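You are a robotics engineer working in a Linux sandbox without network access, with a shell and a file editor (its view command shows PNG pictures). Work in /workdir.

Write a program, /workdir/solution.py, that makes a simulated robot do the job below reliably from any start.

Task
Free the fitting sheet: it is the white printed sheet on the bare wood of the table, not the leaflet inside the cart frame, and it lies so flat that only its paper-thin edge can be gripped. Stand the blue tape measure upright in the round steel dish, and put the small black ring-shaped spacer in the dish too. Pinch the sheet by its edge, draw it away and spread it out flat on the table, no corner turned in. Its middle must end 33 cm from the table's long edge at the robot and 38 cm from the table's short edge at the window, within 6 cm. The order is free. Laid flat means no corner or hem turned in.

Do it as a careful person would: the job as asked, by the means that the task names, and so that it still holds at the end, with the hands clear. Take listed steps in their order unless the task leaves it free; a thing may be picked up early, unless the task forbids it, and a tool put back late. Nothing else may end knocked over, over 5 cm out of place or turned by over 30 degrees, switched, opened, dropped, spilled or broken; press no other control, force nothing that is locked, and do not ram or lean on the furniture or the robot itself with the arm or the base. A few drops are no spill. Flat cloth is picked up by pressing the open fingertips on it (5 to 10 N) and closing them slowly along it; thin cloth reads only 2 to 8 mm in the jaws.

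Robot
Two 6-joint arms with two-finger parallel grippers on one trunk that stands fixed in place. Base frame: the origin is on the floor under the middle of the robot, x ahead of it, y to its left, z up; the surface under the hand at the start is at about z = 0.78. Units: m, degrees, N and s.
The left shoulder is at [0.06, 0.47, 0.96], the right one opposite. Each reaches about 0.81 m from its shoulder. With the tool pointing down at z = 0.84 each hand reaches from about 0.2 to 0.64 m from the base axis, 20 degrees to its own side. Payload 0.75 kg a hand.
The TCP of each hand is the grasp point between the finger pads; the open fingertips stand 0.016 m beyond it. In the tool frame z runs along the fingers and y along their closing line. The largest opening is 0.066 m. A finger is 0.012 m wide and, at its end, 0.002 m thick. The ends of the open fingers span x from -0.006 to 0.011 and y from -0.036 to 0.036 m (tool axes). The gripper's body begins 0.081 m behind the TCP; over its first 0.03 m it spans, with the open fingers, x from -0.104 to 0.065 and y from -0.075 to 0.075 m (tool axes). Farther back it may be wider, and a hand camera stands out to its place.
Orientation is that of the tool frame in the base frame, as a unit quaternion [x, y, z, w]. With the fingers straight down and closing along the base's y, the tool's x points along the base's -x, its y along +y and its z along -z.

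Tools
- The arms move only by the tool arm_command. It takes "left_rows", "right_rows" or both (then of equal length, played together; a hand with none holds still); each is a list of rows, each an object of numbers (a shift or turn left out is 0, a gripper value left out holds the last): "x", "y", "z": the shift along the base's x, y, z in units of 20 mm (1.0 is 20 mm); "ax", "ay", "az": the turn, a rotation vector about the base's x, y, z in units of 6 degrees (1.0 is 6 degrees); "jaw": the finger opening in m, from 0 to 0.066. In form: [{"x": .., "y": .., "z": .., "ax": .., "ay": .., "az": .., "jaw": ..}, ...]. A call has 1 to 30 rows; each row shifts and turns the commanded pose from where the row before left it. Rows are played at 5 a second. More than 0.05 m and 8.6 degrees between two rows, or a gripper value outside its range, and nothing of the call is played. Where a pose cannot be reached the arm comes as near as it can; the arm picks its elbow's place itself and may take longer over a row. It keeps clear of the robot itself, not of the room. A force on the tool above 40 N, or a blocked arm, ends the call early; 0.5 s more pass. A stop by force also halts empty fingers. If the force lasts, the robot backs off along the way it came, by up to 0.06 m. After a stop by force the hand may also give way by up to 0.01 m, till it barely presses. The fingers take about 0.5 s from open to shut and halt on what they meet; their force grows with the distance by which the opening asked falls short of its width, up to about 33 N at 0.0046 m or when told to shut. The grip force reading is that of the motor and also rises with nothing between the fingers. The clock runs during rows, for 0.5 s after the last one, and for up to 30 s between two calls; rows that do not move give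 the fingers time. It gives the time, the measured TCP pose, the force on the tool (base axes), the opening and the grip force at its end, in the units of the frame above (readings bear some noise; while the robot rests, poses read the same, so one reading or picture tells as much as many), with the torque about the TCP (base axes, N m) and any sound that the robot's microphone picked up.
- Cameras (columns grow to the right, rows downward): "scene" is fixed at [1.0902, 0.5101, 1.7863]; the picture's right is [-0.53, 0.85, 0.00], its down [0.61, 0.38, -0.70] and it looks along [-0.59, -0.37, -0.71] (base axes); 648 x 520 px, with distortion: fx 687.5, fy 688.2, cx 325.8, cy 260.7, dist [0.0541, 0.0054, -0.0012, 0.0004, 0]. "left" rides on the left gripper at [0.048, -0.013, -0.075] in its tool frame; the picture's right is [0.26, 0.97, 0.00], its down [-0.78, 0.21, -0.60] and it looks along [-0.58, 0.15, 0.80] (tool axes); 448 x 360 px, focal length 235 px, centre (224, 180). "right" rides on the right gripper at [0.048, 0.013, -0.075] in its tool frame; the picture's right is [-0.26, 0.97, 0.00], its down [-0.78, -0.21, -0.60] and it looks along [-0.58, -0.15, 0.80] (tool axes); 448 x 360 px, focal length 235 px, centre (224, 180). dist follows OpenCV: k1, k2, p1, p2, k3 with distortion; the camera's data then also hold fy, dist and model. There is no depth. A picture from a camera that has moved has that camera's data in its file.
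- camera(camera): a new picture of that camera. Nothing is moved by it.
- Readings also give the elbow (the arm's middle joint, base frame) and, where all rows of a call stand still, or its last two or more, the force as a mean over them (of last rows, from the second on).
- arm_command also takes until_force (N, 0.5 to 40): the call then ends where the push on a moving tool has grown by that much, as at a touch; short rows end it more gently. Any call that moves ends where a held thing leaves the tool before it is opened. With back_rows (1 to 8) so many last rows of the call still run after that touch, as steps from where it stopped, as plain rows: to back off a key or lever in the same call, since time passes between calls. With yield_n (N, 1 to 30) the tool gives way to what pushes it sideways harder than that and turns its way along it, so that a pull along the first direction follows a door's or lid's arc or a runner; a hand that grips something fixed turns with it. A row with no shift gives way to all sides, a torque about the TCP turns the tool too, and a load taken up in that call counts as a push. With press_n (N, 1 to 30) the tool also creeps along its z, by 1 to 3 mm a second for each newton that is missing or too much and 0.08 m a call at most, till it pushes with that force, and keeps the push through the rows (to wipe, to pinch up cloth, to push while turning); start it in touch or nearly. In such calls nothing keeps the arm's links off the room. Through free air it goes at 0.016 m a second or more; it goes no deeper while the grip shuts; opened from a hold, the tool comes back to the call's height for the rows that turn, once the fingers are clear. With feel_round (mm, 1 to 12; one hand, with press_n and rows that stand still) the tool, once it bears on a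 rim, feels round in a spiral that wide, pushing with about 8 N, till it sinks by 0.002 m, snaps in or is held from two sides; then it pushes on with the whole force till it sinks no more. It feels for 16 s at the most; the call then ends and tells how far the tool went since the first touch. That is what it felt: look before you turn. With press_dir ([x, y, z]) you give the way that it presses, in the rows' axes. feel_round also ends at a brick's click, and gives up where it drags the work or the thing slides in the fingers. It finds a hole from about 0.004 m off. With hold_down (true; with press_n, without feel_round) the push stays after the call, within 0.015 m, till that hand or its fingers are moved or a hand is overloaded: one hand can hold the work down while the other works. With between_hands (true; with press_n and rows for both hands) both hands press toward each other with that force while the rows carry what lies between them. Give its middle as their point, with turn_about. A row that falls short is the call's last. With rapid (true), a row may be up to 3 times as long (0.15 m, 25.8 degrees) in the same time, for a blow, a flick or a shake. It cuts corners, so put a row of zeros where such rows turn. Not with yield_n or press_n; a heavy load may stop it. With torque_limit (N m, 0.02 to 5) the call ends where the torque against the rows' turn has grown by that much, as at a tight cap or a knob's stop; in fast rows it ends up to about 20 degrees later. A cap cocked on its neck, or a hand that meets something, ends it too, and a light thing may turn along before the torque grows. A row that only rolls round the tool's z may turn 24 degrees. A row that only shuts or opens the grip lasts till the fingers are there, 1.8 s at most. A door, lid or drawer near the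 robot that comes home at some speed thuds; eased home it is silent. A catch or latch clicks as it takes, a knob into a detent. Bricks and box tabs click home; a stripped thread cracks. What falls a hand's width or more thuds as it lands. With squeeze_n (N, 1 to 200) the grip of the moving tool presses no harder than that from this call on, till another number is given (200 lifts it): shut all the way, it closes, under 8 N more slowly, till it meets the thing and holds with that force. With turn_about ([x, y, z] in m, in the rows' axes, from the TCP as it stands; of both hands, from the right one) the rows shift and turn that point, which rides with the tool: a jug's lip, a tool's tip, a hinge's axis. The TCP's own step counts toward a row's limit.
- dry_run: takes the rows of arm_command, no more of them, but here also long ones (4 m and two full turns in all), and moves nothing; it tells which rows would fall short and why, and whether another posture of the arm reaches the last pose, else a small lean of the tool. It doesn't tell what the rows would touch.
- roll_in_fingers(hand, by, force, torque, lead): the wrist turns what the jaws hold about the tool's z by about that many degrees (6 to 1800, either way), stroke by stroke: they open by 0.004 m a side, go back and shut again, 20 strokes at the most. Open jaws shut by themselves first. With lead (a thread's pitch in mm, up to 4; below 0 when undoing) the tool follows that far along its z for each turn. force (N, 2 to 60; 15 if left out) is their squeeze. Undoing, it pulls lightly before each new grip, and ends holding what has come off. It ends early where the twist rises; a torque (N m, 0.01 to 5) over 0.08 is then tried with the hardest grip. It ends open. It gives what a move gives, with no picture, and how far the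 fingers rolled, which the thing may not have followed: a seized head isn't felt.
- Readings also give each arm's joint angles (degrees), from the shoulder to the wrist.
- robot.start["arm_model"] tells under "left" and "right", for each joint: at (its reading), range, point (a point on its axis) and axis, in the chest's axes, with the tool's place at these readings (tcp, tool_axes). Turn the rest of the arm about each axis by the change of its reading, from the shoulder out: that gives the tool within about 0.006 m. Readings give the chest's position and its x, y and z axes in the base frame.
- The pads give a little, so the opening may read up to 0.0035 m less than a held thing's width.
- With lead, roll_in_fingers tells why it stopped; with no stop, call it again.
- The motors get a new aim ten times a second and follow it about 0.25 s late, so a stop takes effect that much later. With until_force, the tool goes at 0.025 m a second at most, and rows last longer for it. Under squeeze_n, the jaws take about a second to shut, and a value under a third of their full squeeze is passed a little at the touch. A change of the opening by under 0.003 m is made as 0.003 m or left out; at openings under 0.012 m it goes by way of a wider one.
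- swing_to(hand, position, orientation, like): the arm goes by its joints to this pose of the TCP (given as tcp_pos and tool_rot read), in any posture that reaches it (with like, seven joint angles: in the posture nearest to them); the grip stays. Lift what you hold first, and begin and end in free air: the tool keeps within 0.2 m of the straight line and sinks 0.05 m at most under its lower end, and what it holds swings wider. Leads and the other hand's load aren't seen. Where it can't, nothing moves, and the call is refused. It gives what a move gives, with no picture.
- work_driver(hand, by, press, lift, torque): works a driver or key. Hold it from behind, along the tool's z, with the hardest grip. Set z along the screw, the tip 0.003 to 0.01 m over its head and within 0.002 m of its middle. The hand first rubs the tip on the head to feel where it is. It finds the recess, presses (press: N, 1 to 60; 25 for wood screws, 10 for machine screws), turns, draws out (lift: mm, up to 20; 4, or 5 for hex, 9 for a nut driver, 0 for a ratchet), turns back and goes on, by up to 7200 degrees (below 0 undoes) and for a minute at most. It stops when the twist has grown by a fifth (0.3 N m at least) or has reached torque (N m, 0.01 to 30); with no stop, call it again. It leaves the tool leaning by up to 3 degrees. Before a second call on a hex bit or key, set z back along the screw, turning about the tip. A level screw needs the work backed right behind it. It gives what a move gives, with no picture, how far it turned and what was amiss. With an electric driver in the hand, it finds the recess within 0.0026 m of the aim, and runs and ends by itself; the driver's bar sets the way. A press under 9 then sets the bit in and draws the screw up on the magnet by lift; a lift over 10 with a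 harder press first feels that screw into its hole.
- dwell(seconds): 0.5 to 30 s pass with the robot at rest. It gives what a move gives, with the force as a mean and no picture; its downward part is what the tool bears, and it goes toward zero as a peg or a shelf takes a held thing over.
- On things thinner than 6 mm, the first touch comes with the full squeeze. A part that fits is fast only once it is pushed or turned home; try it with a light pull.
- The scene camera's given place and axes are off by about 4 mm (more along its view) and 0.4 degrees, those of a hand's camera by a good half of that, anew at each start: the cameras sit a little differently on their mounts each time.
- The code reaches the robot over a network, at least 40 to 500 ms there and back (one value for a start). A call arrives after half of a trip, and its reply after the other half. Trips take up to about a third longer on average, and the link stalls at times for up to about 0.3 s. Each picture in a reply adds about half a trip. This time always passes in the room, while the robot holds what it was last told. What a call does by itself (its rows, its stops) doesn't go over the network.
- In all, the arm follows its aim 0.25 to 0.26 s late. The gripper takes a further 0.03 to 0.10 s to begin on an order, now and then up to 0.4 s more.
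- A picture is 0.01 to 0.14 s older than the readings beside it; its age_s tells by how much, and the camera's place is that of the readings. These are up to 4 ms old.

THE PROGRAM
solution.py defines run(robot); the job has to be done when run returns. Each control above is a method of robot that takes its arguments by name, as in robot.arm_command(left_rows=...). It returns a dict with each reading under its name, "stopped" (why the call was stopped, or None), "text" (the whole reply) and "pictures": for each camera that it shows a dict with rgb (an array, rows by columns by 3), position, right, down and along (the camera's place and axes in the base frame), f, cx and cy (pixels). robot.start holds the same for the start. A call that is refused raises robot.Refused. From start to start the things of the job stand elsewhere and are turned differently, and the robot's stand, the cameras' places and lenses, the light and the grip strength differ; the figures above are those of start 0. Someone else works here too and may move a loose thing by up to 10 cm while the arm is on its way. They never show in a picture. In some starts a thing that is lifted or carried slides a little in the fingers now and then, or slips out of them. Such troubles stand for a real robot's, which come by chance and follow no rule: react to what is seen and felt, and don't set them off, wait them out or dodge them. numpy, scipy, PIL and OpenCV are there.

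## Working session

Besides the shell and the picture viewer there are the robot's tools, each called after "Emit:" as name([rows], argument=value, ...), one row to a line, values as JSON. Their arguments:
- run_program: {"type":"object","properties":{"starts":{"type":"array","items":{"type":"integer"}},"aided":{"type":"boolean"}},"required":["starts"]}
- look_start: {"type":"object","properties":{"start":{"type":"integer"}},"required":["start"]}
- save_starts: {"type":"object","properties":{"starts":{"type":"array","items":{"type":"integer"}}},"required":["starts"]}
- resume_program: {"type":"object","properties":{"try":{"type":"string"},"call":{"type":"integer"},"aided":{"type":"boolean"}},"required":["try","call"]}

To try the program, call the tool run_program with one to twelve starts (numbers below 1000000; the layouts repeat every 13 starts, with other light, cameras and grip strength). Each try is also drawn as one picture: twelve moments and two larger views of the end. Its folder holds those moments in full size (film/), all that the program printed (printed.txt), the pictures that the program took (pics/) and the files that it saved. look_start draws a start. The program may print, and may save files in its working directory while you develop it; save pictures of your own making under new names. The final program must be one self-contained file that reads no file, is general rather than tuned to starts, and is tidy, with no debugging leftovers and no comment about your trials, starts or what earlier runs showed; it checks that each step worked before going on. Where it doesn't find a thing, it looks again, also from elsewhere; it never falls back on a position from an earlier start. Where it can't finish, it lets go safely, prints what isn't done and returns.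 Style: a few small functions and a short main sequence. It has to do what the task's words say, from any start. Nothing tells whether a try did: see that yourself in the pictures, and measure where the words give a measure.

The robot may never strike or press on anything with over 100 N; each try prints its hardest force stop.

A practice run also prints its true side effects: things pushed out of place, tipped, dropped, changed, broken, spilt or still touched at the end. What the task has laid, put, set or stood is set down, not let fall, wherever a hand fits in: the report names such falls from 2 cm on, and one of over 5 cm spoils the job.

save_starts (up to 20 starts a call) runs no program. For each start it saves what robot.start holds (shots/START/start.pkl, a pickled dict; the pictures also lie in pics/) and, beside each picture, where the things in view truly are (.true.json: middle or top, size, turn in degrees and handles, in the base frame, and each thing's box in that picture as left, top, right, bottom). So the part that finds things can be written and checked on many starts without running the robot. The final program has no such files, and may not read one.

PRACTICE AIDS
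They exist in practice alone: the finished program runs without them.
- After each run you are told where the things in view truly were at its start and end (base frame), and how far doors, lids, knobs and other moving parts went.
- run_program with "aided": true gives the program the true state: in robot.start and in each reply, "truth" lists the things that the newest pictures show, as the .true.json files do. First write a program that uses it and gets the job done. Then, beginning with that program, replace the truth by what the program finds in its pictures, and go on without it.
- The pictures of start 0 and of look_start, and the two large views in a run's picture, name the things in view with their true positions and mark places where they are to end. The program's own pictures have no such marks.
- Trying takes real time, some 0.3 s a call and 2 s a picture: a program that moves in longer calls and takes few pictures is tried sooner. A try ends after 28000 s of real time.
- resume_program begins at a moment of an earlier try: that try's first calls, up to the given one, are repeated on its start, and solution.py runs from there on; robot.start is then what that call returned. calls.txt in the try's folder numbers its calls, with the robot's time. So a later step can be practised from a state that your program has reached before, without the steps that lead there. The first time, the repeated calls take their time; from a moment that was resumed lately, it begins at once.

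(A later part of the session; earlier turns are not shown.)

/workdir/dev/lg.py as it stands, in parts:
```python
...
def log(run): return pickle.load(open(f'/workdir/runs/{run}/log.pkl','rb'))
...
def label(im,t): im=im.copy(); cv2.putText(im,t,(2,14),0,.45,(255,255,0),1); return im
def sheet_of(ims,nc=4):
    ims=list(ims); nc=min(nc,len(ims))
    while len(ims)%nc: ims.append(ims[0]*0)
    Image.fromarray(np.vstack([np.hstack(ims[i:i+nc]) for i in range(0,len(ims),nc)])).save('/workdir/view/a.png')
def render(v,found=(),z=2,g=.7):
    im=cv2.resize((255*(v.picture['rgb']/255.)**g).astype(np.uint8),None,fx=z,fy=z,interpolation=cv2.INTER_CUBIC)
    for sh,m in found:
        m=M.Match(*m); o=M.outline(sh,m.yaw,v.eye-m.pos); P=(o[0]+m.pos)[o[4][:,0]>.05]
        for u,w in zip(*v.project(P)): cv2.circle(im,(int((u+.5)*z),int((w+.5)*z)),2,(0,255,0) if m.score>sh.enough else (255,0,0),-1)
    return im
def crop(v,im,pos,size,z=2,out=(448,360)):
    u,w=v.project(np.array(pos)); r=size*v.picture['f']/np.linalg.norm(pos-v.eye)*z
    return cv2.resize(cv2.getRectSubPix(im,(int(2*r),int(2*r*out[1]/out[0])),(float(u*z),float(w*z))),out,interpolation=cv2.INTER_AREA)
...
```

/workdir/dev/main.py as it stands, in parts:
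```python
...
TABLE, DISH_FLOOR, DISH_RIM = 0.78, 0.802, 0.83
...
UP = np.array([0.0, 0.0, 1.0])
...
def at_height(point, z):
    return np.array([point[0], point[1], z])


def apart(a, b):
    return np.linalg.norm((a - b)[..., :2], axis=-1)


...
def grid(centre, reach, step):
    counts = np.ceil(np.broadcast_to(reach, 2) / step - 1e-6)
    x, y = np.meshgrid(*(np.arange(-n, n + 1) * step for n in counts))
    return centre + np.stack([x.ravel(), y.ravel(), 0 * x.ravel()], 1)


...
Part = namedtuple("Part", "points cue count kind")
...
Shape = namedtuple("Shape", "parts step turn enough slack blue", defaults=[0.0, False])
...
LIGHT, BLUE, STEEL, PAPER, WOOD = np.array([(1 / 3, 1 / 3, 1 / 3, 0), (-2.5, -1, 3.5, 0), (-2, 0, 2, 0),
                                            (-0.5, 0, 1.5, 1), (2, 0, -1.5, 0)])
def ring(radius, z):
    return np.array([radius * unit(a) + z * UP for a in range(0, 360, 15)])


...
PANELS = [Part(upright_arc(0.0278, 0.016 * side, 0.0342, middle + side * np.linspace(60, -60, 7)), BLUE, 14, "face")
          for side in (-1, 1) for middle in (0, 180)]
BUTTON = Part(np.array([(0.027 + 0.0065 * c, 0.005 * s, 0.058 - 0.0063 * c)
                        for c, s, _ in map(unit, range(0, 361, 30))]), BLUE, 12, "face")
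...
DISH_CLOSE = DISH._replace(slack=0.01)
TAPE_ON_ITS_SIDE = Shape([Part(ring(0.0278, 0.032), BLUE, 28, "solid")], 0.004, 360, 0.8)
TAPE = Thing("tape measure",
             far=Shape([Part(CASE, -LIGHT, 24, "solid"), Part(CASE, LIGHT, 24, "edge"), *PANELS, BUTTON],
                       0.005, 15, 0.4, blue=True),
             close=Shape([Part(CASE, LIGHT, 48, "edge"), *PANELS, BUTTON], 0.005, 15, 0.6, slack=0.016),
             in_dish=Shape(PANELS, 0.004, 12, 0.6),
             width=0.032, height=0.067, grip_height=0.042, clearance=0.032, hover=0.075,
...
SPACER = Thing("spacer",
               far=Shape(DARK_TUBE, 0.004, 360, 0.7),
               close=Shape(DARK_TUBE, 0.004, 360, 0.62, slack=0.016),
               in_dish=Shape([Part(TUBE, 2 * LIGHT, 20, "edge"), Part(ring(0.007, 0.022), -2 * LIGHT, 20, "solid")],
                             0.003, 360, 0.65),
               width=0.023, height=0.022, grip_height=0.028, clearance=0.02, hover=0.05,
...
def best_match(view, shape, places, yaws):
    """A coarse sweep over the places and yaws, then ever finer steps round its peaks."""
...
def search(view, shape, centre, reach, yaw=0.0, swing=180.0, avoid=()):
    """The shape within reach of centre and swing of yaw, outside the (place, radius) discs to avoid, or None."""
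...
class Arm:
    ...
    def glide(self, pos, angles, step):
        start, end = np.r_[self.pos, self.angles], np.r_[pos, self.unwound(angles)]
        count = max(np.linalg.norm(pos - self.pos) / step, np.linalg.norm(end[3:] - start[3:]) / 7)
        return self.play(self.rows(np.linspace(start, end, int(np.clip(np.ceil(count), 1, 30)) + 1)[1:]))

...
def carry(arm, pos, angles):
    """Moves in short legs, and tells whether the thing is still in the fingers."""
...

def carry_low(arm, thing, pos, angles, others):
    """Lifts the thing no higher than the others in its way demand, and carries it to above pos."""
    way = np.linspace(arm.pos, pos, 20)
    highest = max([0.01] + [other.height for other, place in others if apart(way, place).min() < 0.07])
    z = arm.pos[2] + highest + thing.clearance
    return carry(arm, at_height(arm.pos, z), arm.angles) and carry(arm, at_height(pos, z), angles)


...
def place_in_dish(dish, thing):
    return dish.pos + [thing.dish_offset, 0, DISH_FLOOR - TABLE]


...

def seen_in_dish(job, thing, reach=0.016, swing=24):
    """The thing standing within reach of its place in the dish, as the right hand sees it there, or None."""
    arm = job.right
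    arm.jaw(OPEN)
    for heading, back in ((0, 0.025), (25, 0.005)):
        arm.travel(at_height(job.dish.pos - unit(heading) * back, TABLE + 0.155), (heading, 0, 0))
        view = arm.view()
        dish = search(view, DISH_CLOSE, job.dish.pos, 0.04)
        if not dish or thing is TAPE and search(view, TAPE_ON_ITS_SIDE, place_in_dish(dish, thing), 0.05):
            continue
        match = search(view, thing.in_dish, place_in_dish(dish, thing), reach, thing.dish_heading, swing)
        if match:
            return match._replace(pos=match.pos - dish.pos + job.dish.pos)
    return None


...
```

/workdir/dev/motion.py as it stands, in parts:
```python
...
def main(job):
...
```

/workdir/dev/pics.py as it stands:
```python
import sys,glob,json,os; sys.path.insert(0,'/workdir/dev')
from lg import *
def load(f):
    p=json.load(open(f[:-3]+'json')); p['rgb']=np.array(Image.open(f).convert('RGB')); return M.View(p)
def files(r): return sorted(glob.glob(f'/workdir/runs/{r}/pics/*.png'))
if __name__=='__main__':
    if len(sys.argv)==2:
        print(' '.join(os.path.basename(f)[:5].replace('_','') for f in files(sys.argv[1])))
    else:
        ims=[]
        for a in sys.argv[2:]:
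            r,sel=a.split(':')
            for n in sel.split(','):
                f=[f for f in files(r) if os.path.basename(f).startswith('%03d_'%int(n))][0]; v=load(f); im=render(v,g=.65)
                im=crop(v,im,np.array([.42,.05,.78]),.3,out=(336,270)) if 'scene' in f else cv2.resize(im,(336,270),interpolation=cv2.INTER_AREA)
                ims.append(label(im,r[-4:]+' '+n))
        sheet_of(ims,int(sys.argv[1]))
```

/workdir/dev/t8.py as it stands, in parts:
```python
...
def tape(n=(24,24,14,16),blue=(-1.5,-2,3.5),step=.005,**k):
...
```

```bash
cd /workdir && cat dev/suffix.py dev/build.sh; cat dev/lg.py | head -60; cat dev/r8.py; cat dev/par.py
```

```text
# ---- development logging ----
import pickle as _pk, sys as _sys
_L = dict(views=[], finds=[], events=[], calls=[]); _S = {'truth': {}, 'robot': None, 'rd': {}}
_NAMES = {id(v): k for k, v in list(globals().items()) if isinstance(v, Shape)}
for _t in [v for v in list(globals().values()) if isinstance(v, Thing)]:
    _NAMES[id(_t.far)] = _t.name; _NAMES[id(_t.close)] = _t.name + '@close'; _NAMES[id(_t.in_dish)] = _t.name + '@dish'
class _Robot:
    def __init__(s, r): s._r = r
    def __getattr__(s, k):
        f = getattr(s._r, k)
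        if k in ('start', 'Refused'): return f
        def g(**a):
            r = f(**a); _S['n'] = _S.get('n', 0) + 1
            for t in r.get('truth') or []: _S['truth'][t['name']] = t
            _S['rd'].update({q: v for q, v in r.items() if q.startswith(('left', 'right', 'time'))})
            _L['calls'].append(dict(n=_S['n'], k=k, rd=dict(_S['rd']), truth={q: _S['truth'].get(q) for q in ('tape measure', 'wheel spacer', 'wheel fitting sheet', 'steel parts dish')}, rows=a, by=[_sys._getframe(i).f_code.co_name for i in range(1, 5)]))
            if r.get('stopped'): _ev('STOP', r['stopped'][:150], *[r[q] for q in r if q.endswith(('contact_force','torque','tcp_pos')) and q.split('_')[0]+'_rows' in a])
            return r
        return g
def _ev(*a): _L['events'].append((_S.get('n', 0), _S['rd'].get('time', 0), *a))
_vi = View.__init__
def _view(s, picture, hiding=()):
    _vi(s, picture, hiding); s.index = len(_L['views'])
    _L['views'].append(dict(picture=picture, hiding=list(hiding), truth=dict(_S['truth']), rd=dict(_S['rd']), call=_S.get('n', 0), by=_sys._getframe(2).f_code.co_name))
View.__init__ = _view
_bm = best_match
def best_match(view, shape, places, yaws):
    m = _bm(view, shape, places, yaws); name = _NAMES.get(id(shape), '?')
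    _L['finds'].append((view.index, name, tuple(m), places.mean(0)))
    _ev('see', view.index, name, np.round(m.pos[:3 if shape.slack else 2], 3).tolist(), round(float(m.yaw)), round(float(m.score), 2), '' if m.score > shape.enough else 'NO')
    return m
def _trace(name):
    f = globals()[name]
    def g(*a, **k):
        _ev('>' + name, *[x.side if isinstance(x, Arm) else x.name for x in a if isinstance(x, (Arm, Thing))])
        r = f(*a, **k); arm = next((x for x in a if isinstance(x, Arm)), None)
        _ev('<' + name, np.round(r, 3).tolist() if isinstance(r, np.ndarray) else bool(r) if r is not None else None, *([np.round(arm.pos, 3).tolist(), arm.width] if arm else []))
        return r
    globals()[name] = g
for _n in 'stow hover grasp set_down pass_on put_in_dish seen_in_dish survey scoop_corner slide_sheet pinch_corner draw_sheet lies_flat bring_to_edge reseat_tape drift_at_dish'.split():
    if _n in globals(): _trace(_n)
_run = run
def run(robot):
    try: (globals().get('_test') or _run)(_Robot(robot))
    finally:
        _pk.dump(_L, open('log.pkl', 'wb'))
        open('events.txt', 'w').write('\n'.join('%d %.0f ' % e[:2] + ' '.join(map(str, e[2:])) for e in _L['events']) + '\n')
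        print(' '.join(e[2][1:4] + {True: '+', False: '-', None: ''}.get(e[3] if not isinstance(e[3], list) else True) for e in _L['events'] if e[2][0] == '<'), 'stops', sum(e[2] == 'STOP' for e in _L['events']))
#!/bin/bash
cd /workdir; cat dev/main.py dev/suffix.py $@ > solution.py; python3 -c "import solution"
import sys,pickle,importlib; sys.path.insert(0,'/workdir/dev')
import numpy as np, cv2
from PIL import Image
import main as M
def shapes():
    S={k:v for k,v in vars(M).items() if isinstance(v,M.Shape)}
    for t in [v for v in vars(M).values() if isinstance(v,M.Thing)]: S[t.name]=t.far; S[t.name+'@close']=t.close; S[t.name+'@dish']=t.in_dish
    return S
def log(run): return pickle.load(open(f'/workdir/runs/{run}/log.pkl','rb'))
def view(e): return M.View(e['picture'],e['hiding'])
def label(im,t): im=im.copy(); cv2.putText(im,t,(2,14),0,.45,(255,255,0),1); return im
def sheet_of(ims,nc=4):
    ims=list(ims); nc=min(nc,len(ims))
    while len(ims)%nc: ims.append(ims[0]*0)
    Image.fromarray(np.vstack([np.hstack(ims[i:i+nc]) for i in range(0,len(ims),nc)])).save('/workdir/view/a.png')
def render(v,found=(),z=2,g=.7):
    im=cv2.resize((255*(v.picture['rgb']/255.)**g).astype(np.uint8),None,fx=z,fy=z,interpolation=cv2.INTER_CUBIC)
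    for sh,m in found:
        m=M.Match(*m); o=M.outline(sh,m.yaw,v.eye-m.pos); P=(o[0]+m.pos)[o[4][:,0]>.05]
        for u,w in zip(*v.project(P)): cv2.circle(im,(int((u+.5)*z),int((w+.5)*z)),2,(0,255,0) if m.score>sh.enough else (255,0,0),-1)
    return im
def crop(v,im,pos,size,z=2,out=(448,360)):
    u,w=v.project(np.array(pos)); r=size*v.picture['f']/np.linalg.norm(pos-v.eye)*z
    return cv2.resize(cv2.getRectSubPix(im,(int(2*r),int(2*r*out[1]/out[0])),(float(u*z),float(w*z))),out,interpolation=cv2.INTER_AREA)
def tile(L,i,tag='',zoom=None,draw=True,out=(448,360)):
    S=shapes(); e=L['views'][i]; v=view(e); F=[(S[n],m) for k,n,m,*_ in L['finds'] if k==i and n in S]
    im=render(v,F if draw else ())
    if zoom and F: im=crop(v,im,F[-1][1][0],zoom,out=out)
    elif 'dist' in e['picture']: im=crop(v,im,np.array([.47,.08,.78]),.38,out=out)
    else: im=cv2.resize(im,out,interpolation=cv2.INTER_AREA)
    return label(im,f"{tag}{i} c{e['call']} "+' '.join('%.2f'%m[2] for _,m in F))
def sheetline(e):
    t=e['truth'].get('wheel fitting sheet'); C=np.array(t['own_corners'])
    return 'c %.3f %.3f yaw %.0f'%(*t['centre'][:2],M.bearing(C[0]-C[3])),((C[:,2]-.78)*1000).round().astype(int).tolist(),'top %.0f'%((t['top_z']-.78)*1000),'C2',C[2,:2].tolist(),np.round(e['rd']['left_tcp_pos'],3).tolist(),e['rd']['left_grip_width']
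if __name__=='__main__':
    ims=[]
    for a in sys.argv[1:]:
        run,sel=a.split(':',1); L=log(run)
        for i in np.atleast_1d(eval('np.r_[%s]'%sel)): ims.append(tile(L,int(i)%len(L['views']),run.replace('_start','/')+' '))
    sheet_of(ims,4 if len(ims)!=6 else 3)

LYING = Shape([Part((CASE - [0, -0.016, 0.03])[:, [2, 0, 1]] * [-1, 1, 1], LIGHT, 48, "edge"),
               Part(ring(0.0278, 0.032) - [0.0042, 0, 0], BLUE, 28, "solid")], 0.005, 15, 0.6, slack=0.016)
_NAMES[id(LYING)] = 'LYING'
def _say(tag, arm):
    t = _S['truth'].get('tape measure'); print(tag, np.round(arm.pos, 3), np.round(arm.angles), arm.width, t and (t['centre'], t['yaw'], t['tilt'], t['foot_top_z']))
def _test(robot):
    job = Job(robot); job.view()
    m = job.find(LYING._replace(slack=0), np.array([0.42, 0.12, TABLE]), 0.15); print(m)
    arm = job.left; arm.jaw(OPEN)
    def pose(m, back, up):
        angles = np.array([m.yaw, LEAN, 0])
        tip = m.pos - unit(m.yaw) * back + UP * up
        return tip - attitude(angles).apply([-0.001, 0, 0.016]), angles
    for back, up in ((0.06, 0.09), (0.05, 0.06), (0.04, 0.04)):
        (arm.travel if up > .07 else arm.move)(*pose(m, back, up))
        m = search(arm.view(), LYING, at_height(m.pos, TABLE), 0.05 if up > .07 else .015, m.yaw, 30) or m; print(m.pos.round(3), round(m.yaw), round(m.score, 2))
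    arm.move(*pose(m, 0.035, 0.014), step=0.01, within=0.003); _say('before', arm)
    arm.move(*pose(m, D, 0.014), step=0.005, within=0.002); arm.view(); _say('at', arm)
    arm.jaw(0.0); arm.view(); _say('shut', arm)
    p, a = arm.pos, arm.angles
    for k in range(1, 6):
        arm.move(p + UP * min(0.02 * k, 0.06), a - [0, 15 * k, 0], step=0.01, within=0.005, tries=2); job.view(); _say(k, arm)
        if not arm.holding: break
    if arm.holding: arm.press(4); _say('down', arm)
    arm.release(); job.park(); job.view(); _say('end', arm)
LEAN, D = 25, 0.004
```

```bash
cd /workdir && cat > dev/t64.py <<'EOF'
import sys,os; sys.path.insert(0,'/workdir/dev')
from lg import *
for r in sys.argv[1:]:
    if not os.path.exists(f'/workdir/runs/{r}/log.pkl'): continue
    L=log(r)
    if 'calls' not in L or len(L['calls'])<100: continue
    C=[c for c in L['calls'] if c['k']=='arm_command']
    for i,c in enumerate(C):
        if c['by'][1:3]!=['jaw','grasp']: continue
        side='left' if 'left_rows' in c['rows'] else 'right'; w=c['rd'][side+'_grip_width']
        if w<.027: continue
        z0=c['rd'][side+'_tcp_pos'][2]; j=i+1; out=[]
        while j<len(C) and any(b in('carry','set_down','press','put_in_dish') for b in C[j]['by']):
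            e=C[j]; R=e['rows'][side+'_rows']; t=e['truth']['tape measure']
            dz=sum(x.get('z',0) for x in R)*20; dxy=np.hypot(sum(x.get('x',0) for x in R),sum(x.get('y',0) for x in R))*20; az=sum(x.get('az',0) for x in R)*6
            out.append('P' if 'press' in e['by'] else '[%+.0f,%.0f,%.0f°]%.0f/%s'%(dz,dxy,az,(e['rd'][side+'_tcp_pos'][2]-z0)*1000,'%.0f'%((t['foot_top_z'][0]-.78)*1000) if t else '?')); j+=1
        print(r[-9:],side[0],' '.join(out))
EOF
python3 dev/t64.py $(ls runs | grep -E '^(108|084)_') | cut -c1-330
```

```text
_start113 l [+42,0,0°]27/25 [+15,8,-0°]41/41 [+0,70,-45°]50/50 [-9,1,0°]44/44 [-2,69,-45°]37/38 [+5,68,-45°]40/41 [-8,5,-1°]36/36 [-4,4,0°]29/29 [+3,1,0°]27/28 [+5,1,0°]27/27 P P P
_start113 r [+42,0,0°]18/0 [+24,2,0°]35/16 [+7,1,-0°]49/28 [-7,4,34°]63/41 [-21,3,0°]42/22 [+40,0,-0°]59/41 [+23,1,0°]83/63 [-1,169,-0°]97/76 [-43,2,-0°]71/49 [-17,2,0°]50/29 [+4,4,0°]53/32 P P
_start114 l [+42,0,0°]27/26 [+15,8,0°]42/40 [-0,69,7°]51/48 [-9,3,0°]44/41 [-2,68,6°]40/36 [+2,72,7°]40/37 [-8,2,-0°]35/31 [-3,4,-0°]31/27 P P
_start114 r [+42,0,0°]9/7 [+33,6,0°]41/40 [+1,42,34°]71/70 [-29,5,0°]48/48 [-6,3,-0°]42/41 [+40,0,-0°]61/58 [+21,3,0°]71/68 [+11,1,0°]78/76 [+4,157,-0°]99/97 [-45,3,-0°]77/75 [-23,2,0°]49/47 [+5,3,-0°]53/52 P P P
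_start116 l [+42,0,0°]14/12 [+28,6,-0°]42/41 [+0,34,-32°]58/0
_start116 r [+42,0,0°]7/5 [+35,6,-0°]39/39 [+3,26,-2°]51/51 [-9,5,-0°]45/45 [+37,0,0°]74/74 [+8,2,0°]82/82 [-0,176,0°]102/100 [-48,4,-0°]74/72 [-20,1,-0°]51/50 [+3,3,0°]52/50 P P P
start2008 l [+42,0,0°]19/18 [+23,7,0°]41/41 [+0,42,-53°]43/43 [-2,39,-54°]55/56 [-14,1,0°]47/48 [-5,3,0°]42/43 [+0,43,-53°]36/39 [+6,3,0°]40/43 [-8,0,0°]35/38 [-3,3,-1°]33/37 P P P
start2008 r [+42,0,0°]11/9 [+31,7,-0°]41/41 [+1,2,31°]63/61 [-21,4,0°]53/52 [-11,4,-0°]42/41 [+40,0,-0°]51/48 [+31,6,-0°]80/79 [+2,173,0°]102/99 [-48,6,-0°]72/69 [-18,1,-0°]50/46 [+4,3,0°]53/49 P P P
start2011 l [+42,0,0°]25/24 [+17,6,-0°]41/41 [+0,71,-45°]53/53 [-12,2,0°]45/45 [-4,69,-45°]36/37 [+6,3,-0°]40/41 [+2,71,-45°]41/42 [-9,4,-0°]38/39 [-6,4,0°]30/31 P P
start2011 r [+42,0,0°]11/10 [+31,5,-0°]41/41 [+1,3,25°]69/67 [-27,4,0°]47/46 [+35,0,-0°]62/61 [+20,3,-0°]71/71 [+11,1,0°]85/85 [-3,176,-0°]98/97 [-44,5,-0°]72/70 [-18,0,-0°]50/50 [+4,4,0°]51/50 [+3,1,-0°]52/51 P P P
start2012 l [+42,0,0°]28/26 [+14,8,0°]42/41 [+0,68,5°]51/46 [-9,3,0°]42/37 [-0,66,5°]40/34 [+2,68,5°]41/30 [-9,1,-0°]36/25 [-4,4,-0°]31/20 P P
start2012 r [+42,0,0°]16/15 [+26,2,-0°]30/29 [+12,0,0°]48/47 [-6,19,29°]68/67 [-26,2,0°]42/42 [+40,0,0°]73/73 [+9,0,0°]82/82 [+0,177,-0°]62/62 [-8,163,-1°]40/39 [+14,7,-0°]54/53 P P P P P
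start2013 l [+42,0,0°]21/21 [+21,5,-0°]42/43 [-0,72,-45°]47/48 [-5,74,-45°]52/46 [-10,4,0°]48/41 [-6,4,0°]41/35 [+1,72,-45°]37/23 [+5,4,-1°]38/23 [-6,3,0°]38/23 [-6,3,1°]35/20 [-3,4,0°]31/16 P P
start2013 r [+42,0,0°]11/10 [+31,4,0°]42/42 [-0,9,45°]69/68 [-27,4,0°]48/47 [-6,4,-1°]41/41 [+41,0,-0°]52/51 [+30,6,0°]81/81 [+1,166,0°]99/98 [-45,6,-0°]72/72 [-18,2,-0°]49/50 [+5,4,1°]53/53 P P P
start2019 l [+42,0,0°]15/13 [+27,7,0°]41/40 [+0,76,-7°]47/45 [-5,3,-0°]45/44 [-3,77,-7°]39/35 [-7,1,0°]34/30 P P P
start2019 r [+42,0,0°]9/7 [+33,6,0°]41/41 [+1,6,33°]75/74 [-33,5,0°]49/49 [-7,3,-0°]41/41 [+41,0,-0°]53/52 [+29,4,-0°]74/75 [+8,1,-0°]84/84 [-2,177,0°]103/102 [-48,3,0°]75/74 [-21,0,-0°]52/53 P P
start3036 l [+42,0,0°]14/13 [+28,8,-0°]42/41 [+0,49,-54°]46/43 [-4,51,-54°]50/49 [-8,1,0°]48/47 [-6,3,-0°]44/44 [-2,51,-53°]43/44 [-11,3,-1°]32/34 P P P
start3036 r [+42,0,0°]11/9 [+31,7,-0°]42/42 [+0,21,25°]68/68 [-26,3,0°]47/47 [+35,0,-0°]62/63 [+19,3,0°]69/69 [+13,1,-0°]83/84 [-1,178,-0°]100/99 [-46,4,-0°]72/69 [-18,2,0°]53/51 P P
start3038 l [+42,0,0°]25/24 [+17,8,-0°]41/40 [+0,67,-45°]53/52 [-12,1,0°]43/42 [-1,66,-45°]38/34 [+4,67,-45°]41/37 [-9,4,-0°]31/28 P P P
start3038 r [+42,0,0°]10/8 [+32,5,-0°]42/41 [+0,28,25°]69/63 [-27,3,-0°]46/40 [+36,0,0°]60/52 [+22,5,-0°]73/65 [+9,1,0°]88/82 [-6,180,-0°]96/89 [-42,3,-0°]72/66 [-18,2,0°]52/44 [+2,3,0°]51/44 [+3,2,0°]53/45 P P
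start3040 l [+42,0,0°]21/21 [+21,6,0°]41/42 [+0,74,-45°]51/48 [-10,4,-1°]52/50 [-11,7,0°]43/40 [-1,73,-44°]36/25 [+5,8,-0°]41/30 [+1,72,-44°]40/22 [-8,2,-0°]38/19 [-6,4,0°]32/13 P P
start3040 r [+42,0,0°]12/10 [+30,4,0°]49/0
start3040 r [+42,0,0°]14/12 [+28,5,0°]40/40 [+2,59,41°]62/61 [-20,5,0°]49/49 [-7,3,-0°]41/42 [+40,0,0°]69/70 [+13,2,0°]72/72 [+10,2,0°]75/75 [+7,175,-0°]99/99 [-45,2,-0°]74/74 [-20,2,0°]48/48 [+6,4,0°]50/51 [+4,2,0°]52/52 P P P
```

```bash
cd /workdir && cat > dev/t65.py <<'EOF'
import sys,os,glob; sys.path.insert(0,'/workdir/dev')
from pics import *
from main import *
BTN=Shape([BUTTON],0.004,12,0.0)
FULL=Shape([*PANELS,BUTTON],0.004,12,0.0)
ims=[]
for r in sys.argv[1:]:
    F=[f for f in files(r) if 'right' in os.path.basename(f)]
    if not F: continue
    v=load(F[-1]) 
    c=[]
    for f in F[::-1]:
        v=load(f)
        if abs(v.eye[0]-.31)<.04 and v.eye[1]<-.03 and 0.98<v.eye[2]<1.04: c.append(v)
        if len(c)==1: break
    for v in c:
        dish=search(v,DISH_CLOSE,np.array([.38,v.eye[1],TABLE]),.06)
        if not dish: print(r,'no dish'); continue
        m=search(v,TAPE.in_dish,place_in_dish(dish,TAPE),.016,90,24)
        if not m: print(r,'no tape'); continue
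        b=[best_match(v,BTN,grid(m.pos,.004,.004),np.array([m.yaw+k])) for k in (0,180)]
        g=[best_match(v,FULL,grid(m.pos,.004,.004),np.array([m.yaw+k])) for k in (0,180)]
        k=int(np.argmax([x.score for x in b]))
        print(r,'%.2f'%m.score,'btn %.2f %.2f'%(b[k].score,b[1-k].score),'full %.2f'%max(x.score for x in g),'d %.0f'%(1000*apart(b[k].pos,m.pos)))
        ims.append(label(crop(v,render(v,[(BTN,b[k])]),m.pos+UP*.04,.06,out=(200,160)),r[-4:]+' %.2f'%b[k].score))
sheet_of(ims,7)
EOF
python3 dev/t65.py $(ls runs | grep -E '^(105|106|107|132)_') 2>&1 | paste - - 
```

```text
105_start3008 0.89 btn 0.87 0.58 full 0.86 d 3	105_start3009 0.91 btn 0.89 0.54 full 0.88 d 5
105_start3010 0.90 btn 0.85 0.84 full 0.87 d 7	105_start3011 0.90 btn 0.88 0.83 full 0.87 d 3
105_start3012 0.91 btn 0.85 0.44 full 0.77 d 7	105_start3013 0.89 btn 0.86 0.52 full 0.74 d 8
105_start3014 0.92 btn 0.71 0.56 full 0.74 d 7	105_start3015 0.75 btn 0.87 0.73 full 0.73 d 12
105_start3016 0.89 btn 0.75 0.43 full 0.72 d 7	105_start3017 0.91 btn 0.81 0.54 full 0.75 d 7
106_start3018 0.89 btn 0.84 0.82 full 0.87 d 2	106_start3019 0.92 btn 0.77 0.33 full 0.70 d 7
106_start3020 0.91 btn 0.69 0.55 full 0.81 d 12	106_start3021 0.90 btn 0.87 0.51 full 0.85 d 5
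106_start3022 0.91 btn 0.89 0.68 full 0.86 d 7	106_start3023 0.90 btn 0.88 0.85 full 0.83 d 11
106_start3024 0.87 btn 0.84 0.53 full 0.83 d 3	106_start3025 0.91 btn 0.86 0.59 full 0.79 d 6
106_start3026 0.90 btn 0.88 0.44 full 0.84 d 4	106_start3027 0.92 btn 0.71 0.67 full 0.69 d 8
106_start3028 0.80 btn 0.88 0.48 full 0.68 d 9	106_start3029 0.90 btn 0.83 0.80 full 0.70 d 7
107_start3030 0.88 btn 0.87 0.26 full 0.84 d 2	107_start3031 0.91 btn 0.89 0.71 full 0.88 d 2
107_start3032 0.91 btn 0.91 0.71 full 0.83 d 9	107_start3033 0.91 btn 0.86 0.58 full 0.84 d 6
107_start3034 0.90 btn 0.87 0.23 full 0.85 d 4	107_start3035 0.87 btn 0.76 0.25 full 0.80 d 2
107_start3036 0.91 btn 0.86 0.65 full 0.83 d 5	107_start3037 0.89 btn 0.87 0.75 full 0.87 d 4
107_start3038 0.87 btn 0.42 0.20 full 0.59 d 9	107_start3039 0.91 btn 0.87 0.36 full 0.88 d 3
107_start3040 no tape	107_start3041 0.88 btn 0.89 0.68 full 0.86 d 5
132_start3042 0.92 btn 0.72 0.62 full 0.75 d 8	132_start3043 0.87 btn 0.88 0.70 full 0.87 d 2
132_start3044 no tape	132_start3045 0.91 btn 0.84 0.71 full 0.80 d 7
132_start3046 0.92 btn 0.84 0.63 full 0.68 d 6	132_start3047 0.88 btn 0.84 0.78 full 0.84 d 3
132_start3048 0.86 btn 0.89 0.86 full 0.81 d 10	132_start3049 0.90 btn 0.83 0.19 full 0.85 d 4
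132_start3050 0.88 btn 0.88 0.72 full 0.84 d 4	132_start3051 0.88 btn 0.78 0.57 full 0.67 d 6
132_start3052 0.90 btn 0.82 0.50 full 0.84 d 1	132_start3053 0.89 btn 0.84 0.61 full 0.72 d 8
```

View /workdir/view/a.png

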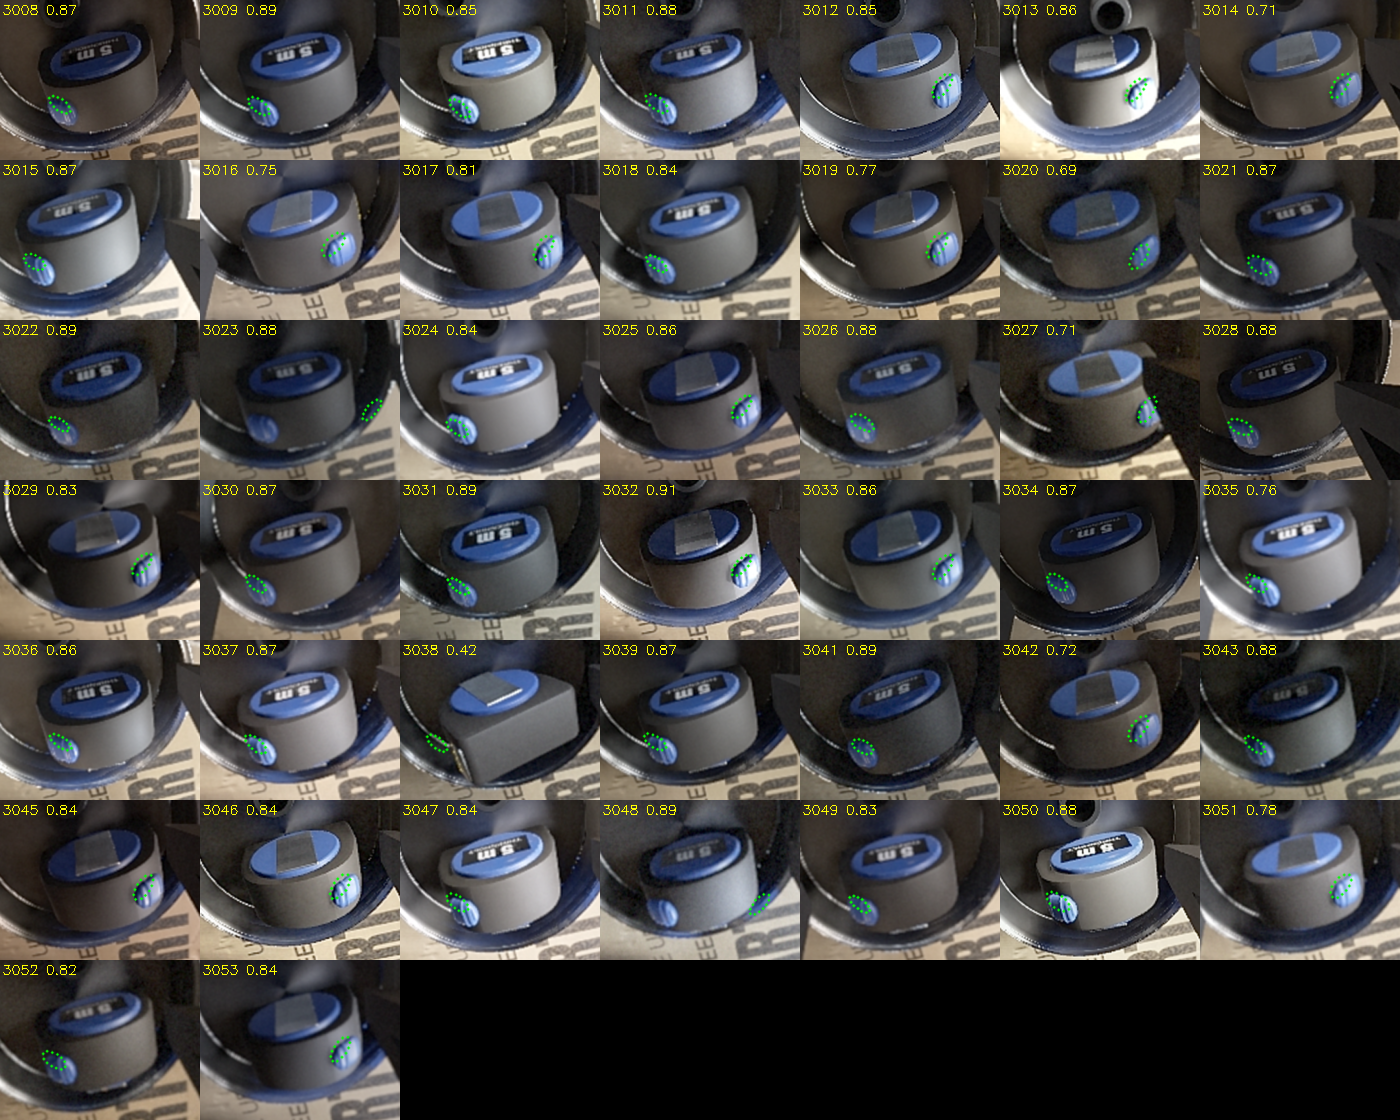

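```bash
cd /workdir && python3 - <<'EOF'
s=open('dev/main.py').read()
s=s.replace('''TAPE_ON_ITS_SIDE = Shape([Part(ring(0.0278, 0.032), BLUE, 28, "solid")], 0.004, 360, 0.8)
''','''TAPE_ON_ITS_SIDE = Shape([Part(ring(0.0278, 0.032), BLUE, 28, "solid")], 0.004, 360, 0.8)
TAPE_BUTTON = Shape([BUTTON], 0.004, 12, 0.55)
''')
s=s.replace('''def carry_low(arm, thing, pos, angles, others):''','''def lift(arm, pos):
    """Raises the held thing, and takes back the lead that the joints' friction demanded, lest the hand rise on."""
    angles = arm.angles
    arm.glide(pos, angles, 0.02)
    lead = pos - arm.pos
    if carry(arm, pos, angles):
        arm.glide(arm.pos - 0.7 * lead * UP, arm.angles, 0.04)
    return arm.holding


def carry_low(arm, thing, pos, angles, others):''')
s=s.replace('''    return carry(arm, at_height(arm.pos, z), arm.angles) and carry(arm, at_height(pos, z), angles)''','''    return lift(arm, at_height(arm.pos, z)) and carry(arm, at_height(pos, z), angles)''')
s=s.replace('''def seen_in_dish(job, thing, reach=0.016, swing=24):''','''def is_upright(view, tape):
    """Whether the tape measure neither lies on its side nor has rolled over, which would hide its button."""
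    buttons = (search(view, TAPE_BUTTON, tape.pos, 0.004, tape.yaw + turn, 0) for turn in (0, 180))
    return any(buttons) and not search(view, TAPE_ON_ITS_SIDE, tape.pos, 0.05)


def seen_in_dish(job, thing, reach=0.016, swing=24):''')
s=s.replace('''        if not dish or thing is TAPE and search(view, TAPE_ON_ITS_SIDE, place_in_dish(dish, thing), 0.05):
            continue
        match = search(view, thing.in_dish, place_in_dish(dish, thing), reach, thing.dish_heading, swing)
        if match:
''','''        match = dish and search(view, thing.in_dish, place_in_dish(dish, thing), reach, thing.dish_heading, swing)
        if match and (thing is SPACER or is_upright(view, match)):
''')
open('dev/main.py','w').write(s)
open('dev/r9.py','w').write('\nlay_sheet = lambda job: True\n')
EOF
diff dev/main_132.py dev/main.py; bash dev/build.sh dev/r9.py
```

```text
113a114
> TAPE_BUTTON = Shape([BUTTON], 0.004, 12, 0.55)
466a468,477
> def lift(arm, pos):
>     """Raises the held thing, and takes back the lead that the joints' friction demanded, lest the hand rise on."""
>     angles = arm.angles
>     arm.glide(pos, angles, 0.02)
>     lead = pos - arm.pos
>     if carry(arm, pos, angles):
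>         arm.glide(arm.pos - 0.7 * lead * UP, arm.angles, 0.04)
>     return arm.holding
> 
> 
472c483
<     return carry(arm, at_height(arm.pos, z), arm.angles) and carry(arm, at_height(pos, z), angles)
---
>     return lift(arm, at_height(arm.pos, z)) and carry(arm, at_height(pos, z), angles)
536a548,553
> def is_upright(view, tape):
>     """Whether the tape measure neither lies on its side nor has rolled over, which would hide its button."""
>     buttons = (search(view, TAPE_BUTTON, tape.pos, 0.004, tape.yaw + turn, 0) for turn in (0, 180))
>     return any(buttons) and not search(view, TAPE_ON_ITS_SIDE, tape.pos, 0.05)
> 
> 
545,548c562,563
<         if not dish or thing is TAPE and search(view, TAPE_ON_ITS_SIDE, place_in_dish(dish, thing), 0.05):
<             continue
<         match = search(view, thing.in_dish, place_in_dish(dish, thing), reach, thing.dish_heading, swing)
<         if match:
---
>         match = dish and search(view, thing.in_dish, place_in_dish(dish, thing), reach, thing.dish_heading, swing)
>         if match and (thing is SPACER or is_upright(view, match)):
```

Emit:
run_program(starts=[3044,3040,3038,3036,113,114,2011,2013], aided=true)

```text
start 3044: the program ran to its end; ended at 193 s after 172 calls; force stops 0; side effects: none; picture: runs/135_start3044/film.png
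truly, at the start (base frame, m): tape measure middle [0.375, 0.137, 0.814], turned -13.0 degrees; parts dish top [0.38, -0.14, 0.802], turned 90.0 degrees; wheel spacer middle [0.517, 0.082, 0.791], turned 149.0 degrees; wheel fitting sheet middle [0.415, 0.135, 0.78], its own corners [[0.533, 0.001, 0.78], [0.513, 0.284, 0.78], [0.297, 0.269, 0.78], [0.317, -0.014, 0.78]], 100% lying open; assembly table right end top [0.61, 0.14, 0.78], turned 90.0 degrees; steel parts dish middle [0.38, -0.14, 0.809], turned 90.0 degrees; tow handle middle [0.763, 0.4, 0.793], turned 90.0 degrees; lock nut middle [0.512, -0.218, 0.849], turned 90.0 degrees; rubber mallet middle [0.9, 0.245, 0.809], turned -177.0 degrees
truly, at the end (base frame, m): tape measure middle [0.401, -0.14, 0.836], turned -83.0 degrees; parts dish top [0.38, -0.14, 0.802], turned 90.0 degrees; wheel spacer middle [0.349, -0.138, 0.813], turned 79.0 degrees; wheel fitting sheet middle [0.412, 0.131, 0.78], its own corners [[0.527, -0.005, 0.78], [0.512, 0.279, 0.78], [0.297, 0.267, 0.78], [0.312, -0.016, 0.78]], 100% lying open; assembly table right end top [0.61, 0.14, 0.78], turned 90.0 degrees; steel parts dish middle [0.38, -0.14, 0.809], turned 90.0 degrees; lock nut middle [0.512, -0.218, 0.849], turned 90.0 degrees
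dri+ hov+ gra+ set+ pas hov+ gra+ set+ put+ see+ sto dri+ hov+ gra+ set+ pas hov+ gra+ set+ put+ see+ sto see+ see+ stops 0

start 3040: the program ran to its end; ended at 189 s after 178 calls; force stops 0; side effects: none; picture: runs/135_start3040/film.png
truly, at the start (base frame, m): tape measure middle [0.435, 0.221, 0.814], turned 177.0 degrees; parts dish top [0.38, -0.14, 0.802], turned 90.0 degrees; wheel spacer middle [0.332, 0.072, 0.791], turned 63.0 degrees; wheel fitting sheet middle [0.415, 0.135, 0.78], its own corners [[0.533, 0.001, 0.78], [0.513, 0.284, 0.78], [0.297, 0.269, 0.78], [0.317, -0.014, 0.78]], 100% lying open; assembly table right end top [0.61, 0.14, 0.78], turned 90.0 degrees; steel parts dish middle [0.38, -0.14, 0.809], turned 90.0 degrees; lock nut middle [0.512, -0.218, 0.849], turned 90.0 degrees
truly, at the end (base frame, m): tape measure middle [0.403, -0.138, 0.836], turned 91.0 degrees; wheel spacer middle [0.347, -0.132, 0.813], turned -1.0 degrees; wheel fitting sheet middle [0.41, 0.138, 0.78], its own corners [[0.525, 0.001, 0.78], [0.511, 0.285, 0.78], [0.295, 0.274, 0.78], [0.309, -0.009, 0.78]], 100% lying open; assembly table right end top [0.61, 0.14, 0.78], turned 90.0 degrees; steel parts dish middle [0.38, -0.14, 0.809], turned 90.0 degrees; lock nut middle [0.512, -0.218, 0.849], turned 90.0 degrees; lock nut middle [0.333, -0.542, 0.849], turned 90.0 degrees
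dri+ hov+ gra+ set+ put+ see+ sto dri+ hov+ gra+ pas hov+ gra+ set+ pas hov+ gra+ set+ put+ see+ sto see+ see+ stops 1

start 3038: the program ran to its end; ended at 195 s after 160 calls; force stops 0; side effects: none; picture: runs/135_start3038/film.png
truly, at the start (base frame, m): tape measure middle [0.349, 0.247, 0.814], turned -165.0 degrees; parts dish top [0.38, -0.14, 0.802], turned 90.0 degrees; wheel spacer middle [0.364, 0.129, 0.791], turned -128.0 degrees; wheel fitting sheet middle [0.415, 0.135, 0.78], its own corners [[0.533, 0.001, 0.78], [0.513, 0.284, 0.78], [0.297, 0.269, 0.78], [0.317, -0.014, 0.78]], 100% lying open; assembly table right end top [0.61, 0.14, 0.78], turned 90.0 degrees; steel parts dish middle [0.38, -0.14, 0.809], turned 90.0 degrees; lock nut middle [0.513, -0.218, 0.849], turned 90.0 degrees; lock nut middle [0.333, -0.542, 0.849], turned 90.0 degrees
truly, at the end (base frame, m): tape measure middle [0.394, -0.134, 0.836], turned 90.0 degrees; wheel spacer middle [0.348, -0.13, 0.813], turned 178.0 degrees; wheel fitting sheet middle [0.414, 0.134, 0.78], its own corners [[0.533, 0.001, 0.78], [0.511, 0.284, 0.78], [0.295, 0.268, 0.78], [0.317, -0.016, 0.78]], 100% lying open; assembly table right end top [0.61, 0.14, 0.78], turned 90.0 degrees; steel parts dish middle [0.38, -0.14, 0.809], turned 90.0 degrees; lock nut middle [0.513, -0.218, 0.849], turned 90.0 degrees; lock nut middle [0.333, -0.542, 0.849], turned 90.0 degrees
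dri+ hov+ gra+ set+ pas hov+ gra+ set+ put+ see+ sto dri+ hov+ gra+ set- pas hov+ gra+ set+ put+ see+ sto see+ see+ stops 1

start 3036: the program ran to its end; ended at 171 s after 149 calls; force stops 0; side effects: none; picture: runs/135_start3036/film.png
truly, at the start (base frame, m): tape measure middle [0.456, 0.156, 0.814], turned 43.0 degrees; parts dish top [0.38, -0.14, 0.802], turned 90.0 degrees; wheel spacer middle [0.474, 0.057, 0.791], turned -69.0 degrees; wheel fitting sheet middle [0.415, 0.135, 0.78], its own corners [[0.533, 0.001, 0.78], [0.513, 0.284, 0.78], [0.297, 0.269, 0.78], [0.317, -0.014, 0.78]], 100% lying open; assembly table right end top [0.61, 0.14, 0.78], turned 90.0 degrees; steel parts dish middle [0.38, -0.14, 0.809], turned 90.0 degrees; lock nut middle [0.512, -0.218, 0.849], turned 90.0 degrees; tow handle middle [0.763, 0.4, 0.793], turned 90.0 degrees
truly, at the end (base frame, m): tape measure middle [0.389, -0.133, 0.836], turned -94.0 degrees; parts dish top [0.379, -0.144, 0.802], turned 86.0 degrees; wheel spacer middle [0.339, -0.145, 0.813], turned -123.0 degrees; wheel fitting sheet middle [0.414, 0.136, 0.78], its own corners [[0.531, 0.001, 0.78], [0.513, 0.285, 0.78], [0.297, 0.271, 0.78], [0.316, -0.013, 0.78]], 100% lying open; assembly table right end top [0.61, 0.14, 0.78], turned 90.0 degrees; steel parts dish middle [0.379, -0.144, 0.809], turned 86.0 degrees; lock nut middle [0.512, -0.218, 0.849], turned 90.0 degrees
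dri+ hov+ gra+ set+ put+ see+ sto dri+ hov+ gra+ set+ pas hov+ gra+ set+ put+ see+ sto see+ see+ stops 0

start 113: the program ran to its end; ended at 218 s after 161 calls; force stops 0; side effects: none; picture: runs/135_start113/film.png
truly, at the start (base frame, m): tape measure middle [0.349, 0.246, 0.814], turned -165.0 degrees; parts dish top [0.38, -0.14, 0.802], turned 90.0 degrees; wheel spacer middle [0.364, 0.129, 0.791], turned -128.0 degrees; wheel fitting sheet middle [0.415, 0.135, 0.78], its own corners [[0.533, 0.001, 0.78], [0.513, 0.284, 0.78], [0.297, 0.269, 0.78], [0.317, -0.014, 0.78]], 100% lying open; assembly table right end top [0.61, 0.14, 0.78], turned 90.0 degrees; steel parts dish middle [0.38, -0.14, 0.809], turned 90.0 degrees; lock nut middle [0.512, -0.218, 0.849], turned 90.0 degrees; tow handle middle [0.763, 0.4, 0.793], turned 90.0 degrees; rubber mallet middle [0.9, 0.245, 0.809], turned -177.0 degrees
truly, at the end (base frame, m): tape measure middle [0.396, -0.134, 0.836], turned 88.0 degrees; parts dish top [0.38, -0.14, 0.802], turned 90.0 degrees; wheel spacer middle [0.341, -0.134, 0.813], turned 152.0 degrees; wheel fitting sheet middle [0.414, 0.136, 0.78], its own corners [[0.532, 0.001, 0.78], [0.513, 0.285, 0.78], [0.297, 0.27, 0.78], [0.316, -0.013, 0.78]], 100% lying open; assembly table right end top [0.61, 0.14, 0.78], turned 90.0 degrees; steel parts dish middle [0.38, -0.14, 0.809], turned 90.0 degrees; lock nut middle [0.512, -0.218, 0.849], turned 90.0 degrees
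dri+ hov+ gra+ set+ pas hov+ gra+ set+ put+ see+ sto dri+ hov+ gra+ set+ pas hov+ gra+ set+ put+ see+ sto see+ see+ stops 0

start 114: the program ran to its end; ended at 308 s after 227 calls; force stops 0; side effects: none; picture: runs/135_start114/film.png
truly, at the start (base frame, m): tape measure middle [0.307, 0.281, 0.814], turned 45.0 degrees; parts dish top [0.38, -0.09, 0.802], turned 90.0 degrees; wheel spacer middle [0.513, 0.054, 0.791], turned 73.0 degrees; wheel fitting sheet middle [0.415, 0.185, 0.78], its own corners [[0.533, 0.051, 0.78], [0.513, 0.334, 0.78], [0.297, 0.319, 0.78], [0.317, 0.036, 0.78]], 100% lying open; assembly table right end top [0.61, 0.19, 0.78], turned 90.0 degrees; steel parts dish middle [0.38, -0.09, 0.809], turned 90.0 degrees; lock nut middle [0.513, -0.168, 0.849], turned 90.0 degrees; tow handle middle [0.762, 0.45, 0.793], turned 90.0 degrees
truly, at the end (base frame, m): tape measure middle [0.4, -0.082, 0.836], turned -88.0 degrees; wheel spacer middle [0.35, -0.084, 0.813], turned -23.0 degrees; wheel fitting sheet middle [0.412, 0.181, 0.78], its own corners [[0.531, 0.047, 0.78], [0.509, 0.33, 0.78], [0.294, 0.314, 0.78], [0.315, 0.031, 0.78]], 100% lying open; assembly table right end top [0.61, 0.19, 0.78], turned 90.0 degrees; steel parts dish middle [0.38, -0.09, 0.809], turned 90.0 degrees; lock nut middle [0.513, -0.168, 0.849], turned 90.0 degrees
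dri+ hov+ gra- hov+ gra+ set+ pas hov+ gra+ set+ put+ see+ sto dri+ hov+ gra+ set+ pas hov+ gra+ set+ put+ see+ sto see+ see+ stops 0

start 2011: the program ran to its end; ended at 168 s after 138 calls; force stops 0; side effects: none; picture: runs/135_start2011/film.png
truly, at the start (base frame, m): tape measure middle [0.349, 0.247, 0.814], turned -165.0 degrees; parts dish top [0.38, -0.14, 0.802], turned 90.0 degrees; wheel spacer middle [0.364, 0.129, 0.791], turned -128.0 degrees; wheel fitting sheet middle [0.415, 0.135, 0.78], its own corners [[0.533, 0.001, 0.78], [0.513, 0.284, 0.78], [0.297, 0.269, 0.78], [0.317, -0.014, 0.78]], 100% lying open; assembly table right end top [0.61, 0.14, 0.78], turned 90.0 degrees; steel parts dish middle [0.38, -0.14, 0.809], turned 90.0 degrees; lock nut middle [0.513, -0.218, 0.849], turned 90.0 degrees; tow handle middle [0.762, 0.4, 0.793], turned 90.0 degrees
truly, at the end (base frame, m): tape measure middle [0.398, -0.137, 0.836], turned 87.0 degrees; wheel spacer middle [0.344, -0.135, 0.813], turned 164.0 degrees; wheel fitting sheet middle [0.413, 0.138, 0.78], its own corners [[0.533, 0.006, 0.78], [0.508, 0.289, 0.78], [0.293, 0.271, 0.78], [0.318, -0.012, 0.78]], 100% lying open; assembly table right end top [0.61, 0.14, 0.78], turned 90.0 degrees; steel parts dish middle [0.38, -0.14, 0.809], turned 90.0 degrees; lock nut middle [0.513, -0.218, 0.849], turned 90.0 degrees
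dri+ hov+ gra+ set+ put+ see+ sto dri+ hov+ gra+ set+ pas hov+ gra+ set+ put+ see+ sto see+ see+ stops 0

start 2013: the program ran to its end; ended at 182 s after 155 calls; force stops 0; side effects: none; picture: runs/135_start2013/film.png
truly, at the start (base frame, m): tape measure middle [0.435, 0.221, 0.814], turned 177.0 degrees; parts dish top [0.38, -0.14, 0.802], turned 90.0 degrees; wheel spacer middle [0.332, 0.072, 0.791], turned 63.0 degrees; wheel fitting sheet middle [0.415, 0.135, 0.78], its own corners [[0.533, 0.001, 0.78], [0.513, 0.284, 0.78], [0.297, 0.269, 0.78], [0.317, -0.014, 0.78]], 100% lying open; assembly table right end top [0.61, 0.14, 0.78], turned 90.0 degrees; steel parts dish middle [0.38, -0.14, 0.809], turned 90.0 degrees; lock nut middle [0.512, -0.218, 0.849], turned 90.0 degrees; tow handle middle [0.763, 0.4, 0.793], turned 90.0 degrees; rubber mallet middle [0.9, 0.245, 0.809], turned -177.0 degrees
truly, at the end (base frame, m): tape measure middle [0.398, -0.132, 0.836], turned 92.0 degrees; wheel fitting sheet middle [0.416, 0.135, 0.78], its own corners [[0.534, 0.001, 0.78], [0.513, 0.285, 0.78], [0.298, 0.269, 0.78], [0.318, -0.014, 0.78]], 100% lying open; assembly table right end top [0.61, 0.14, 0.78], turned 90.0 degrees; steel parts dish middle [0.38, -0.14, 0.809], turned 90.0 degrees; lock nut middle [0.512, -0.218, 0.849], turned 90.0 degrees
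dri+ hov+ gra+ set+ put+ see+ sto dri+ hov+ gra+ set+ pas hov+ gra+ set+ put+ see+ sto see+ see+ stops 0
```

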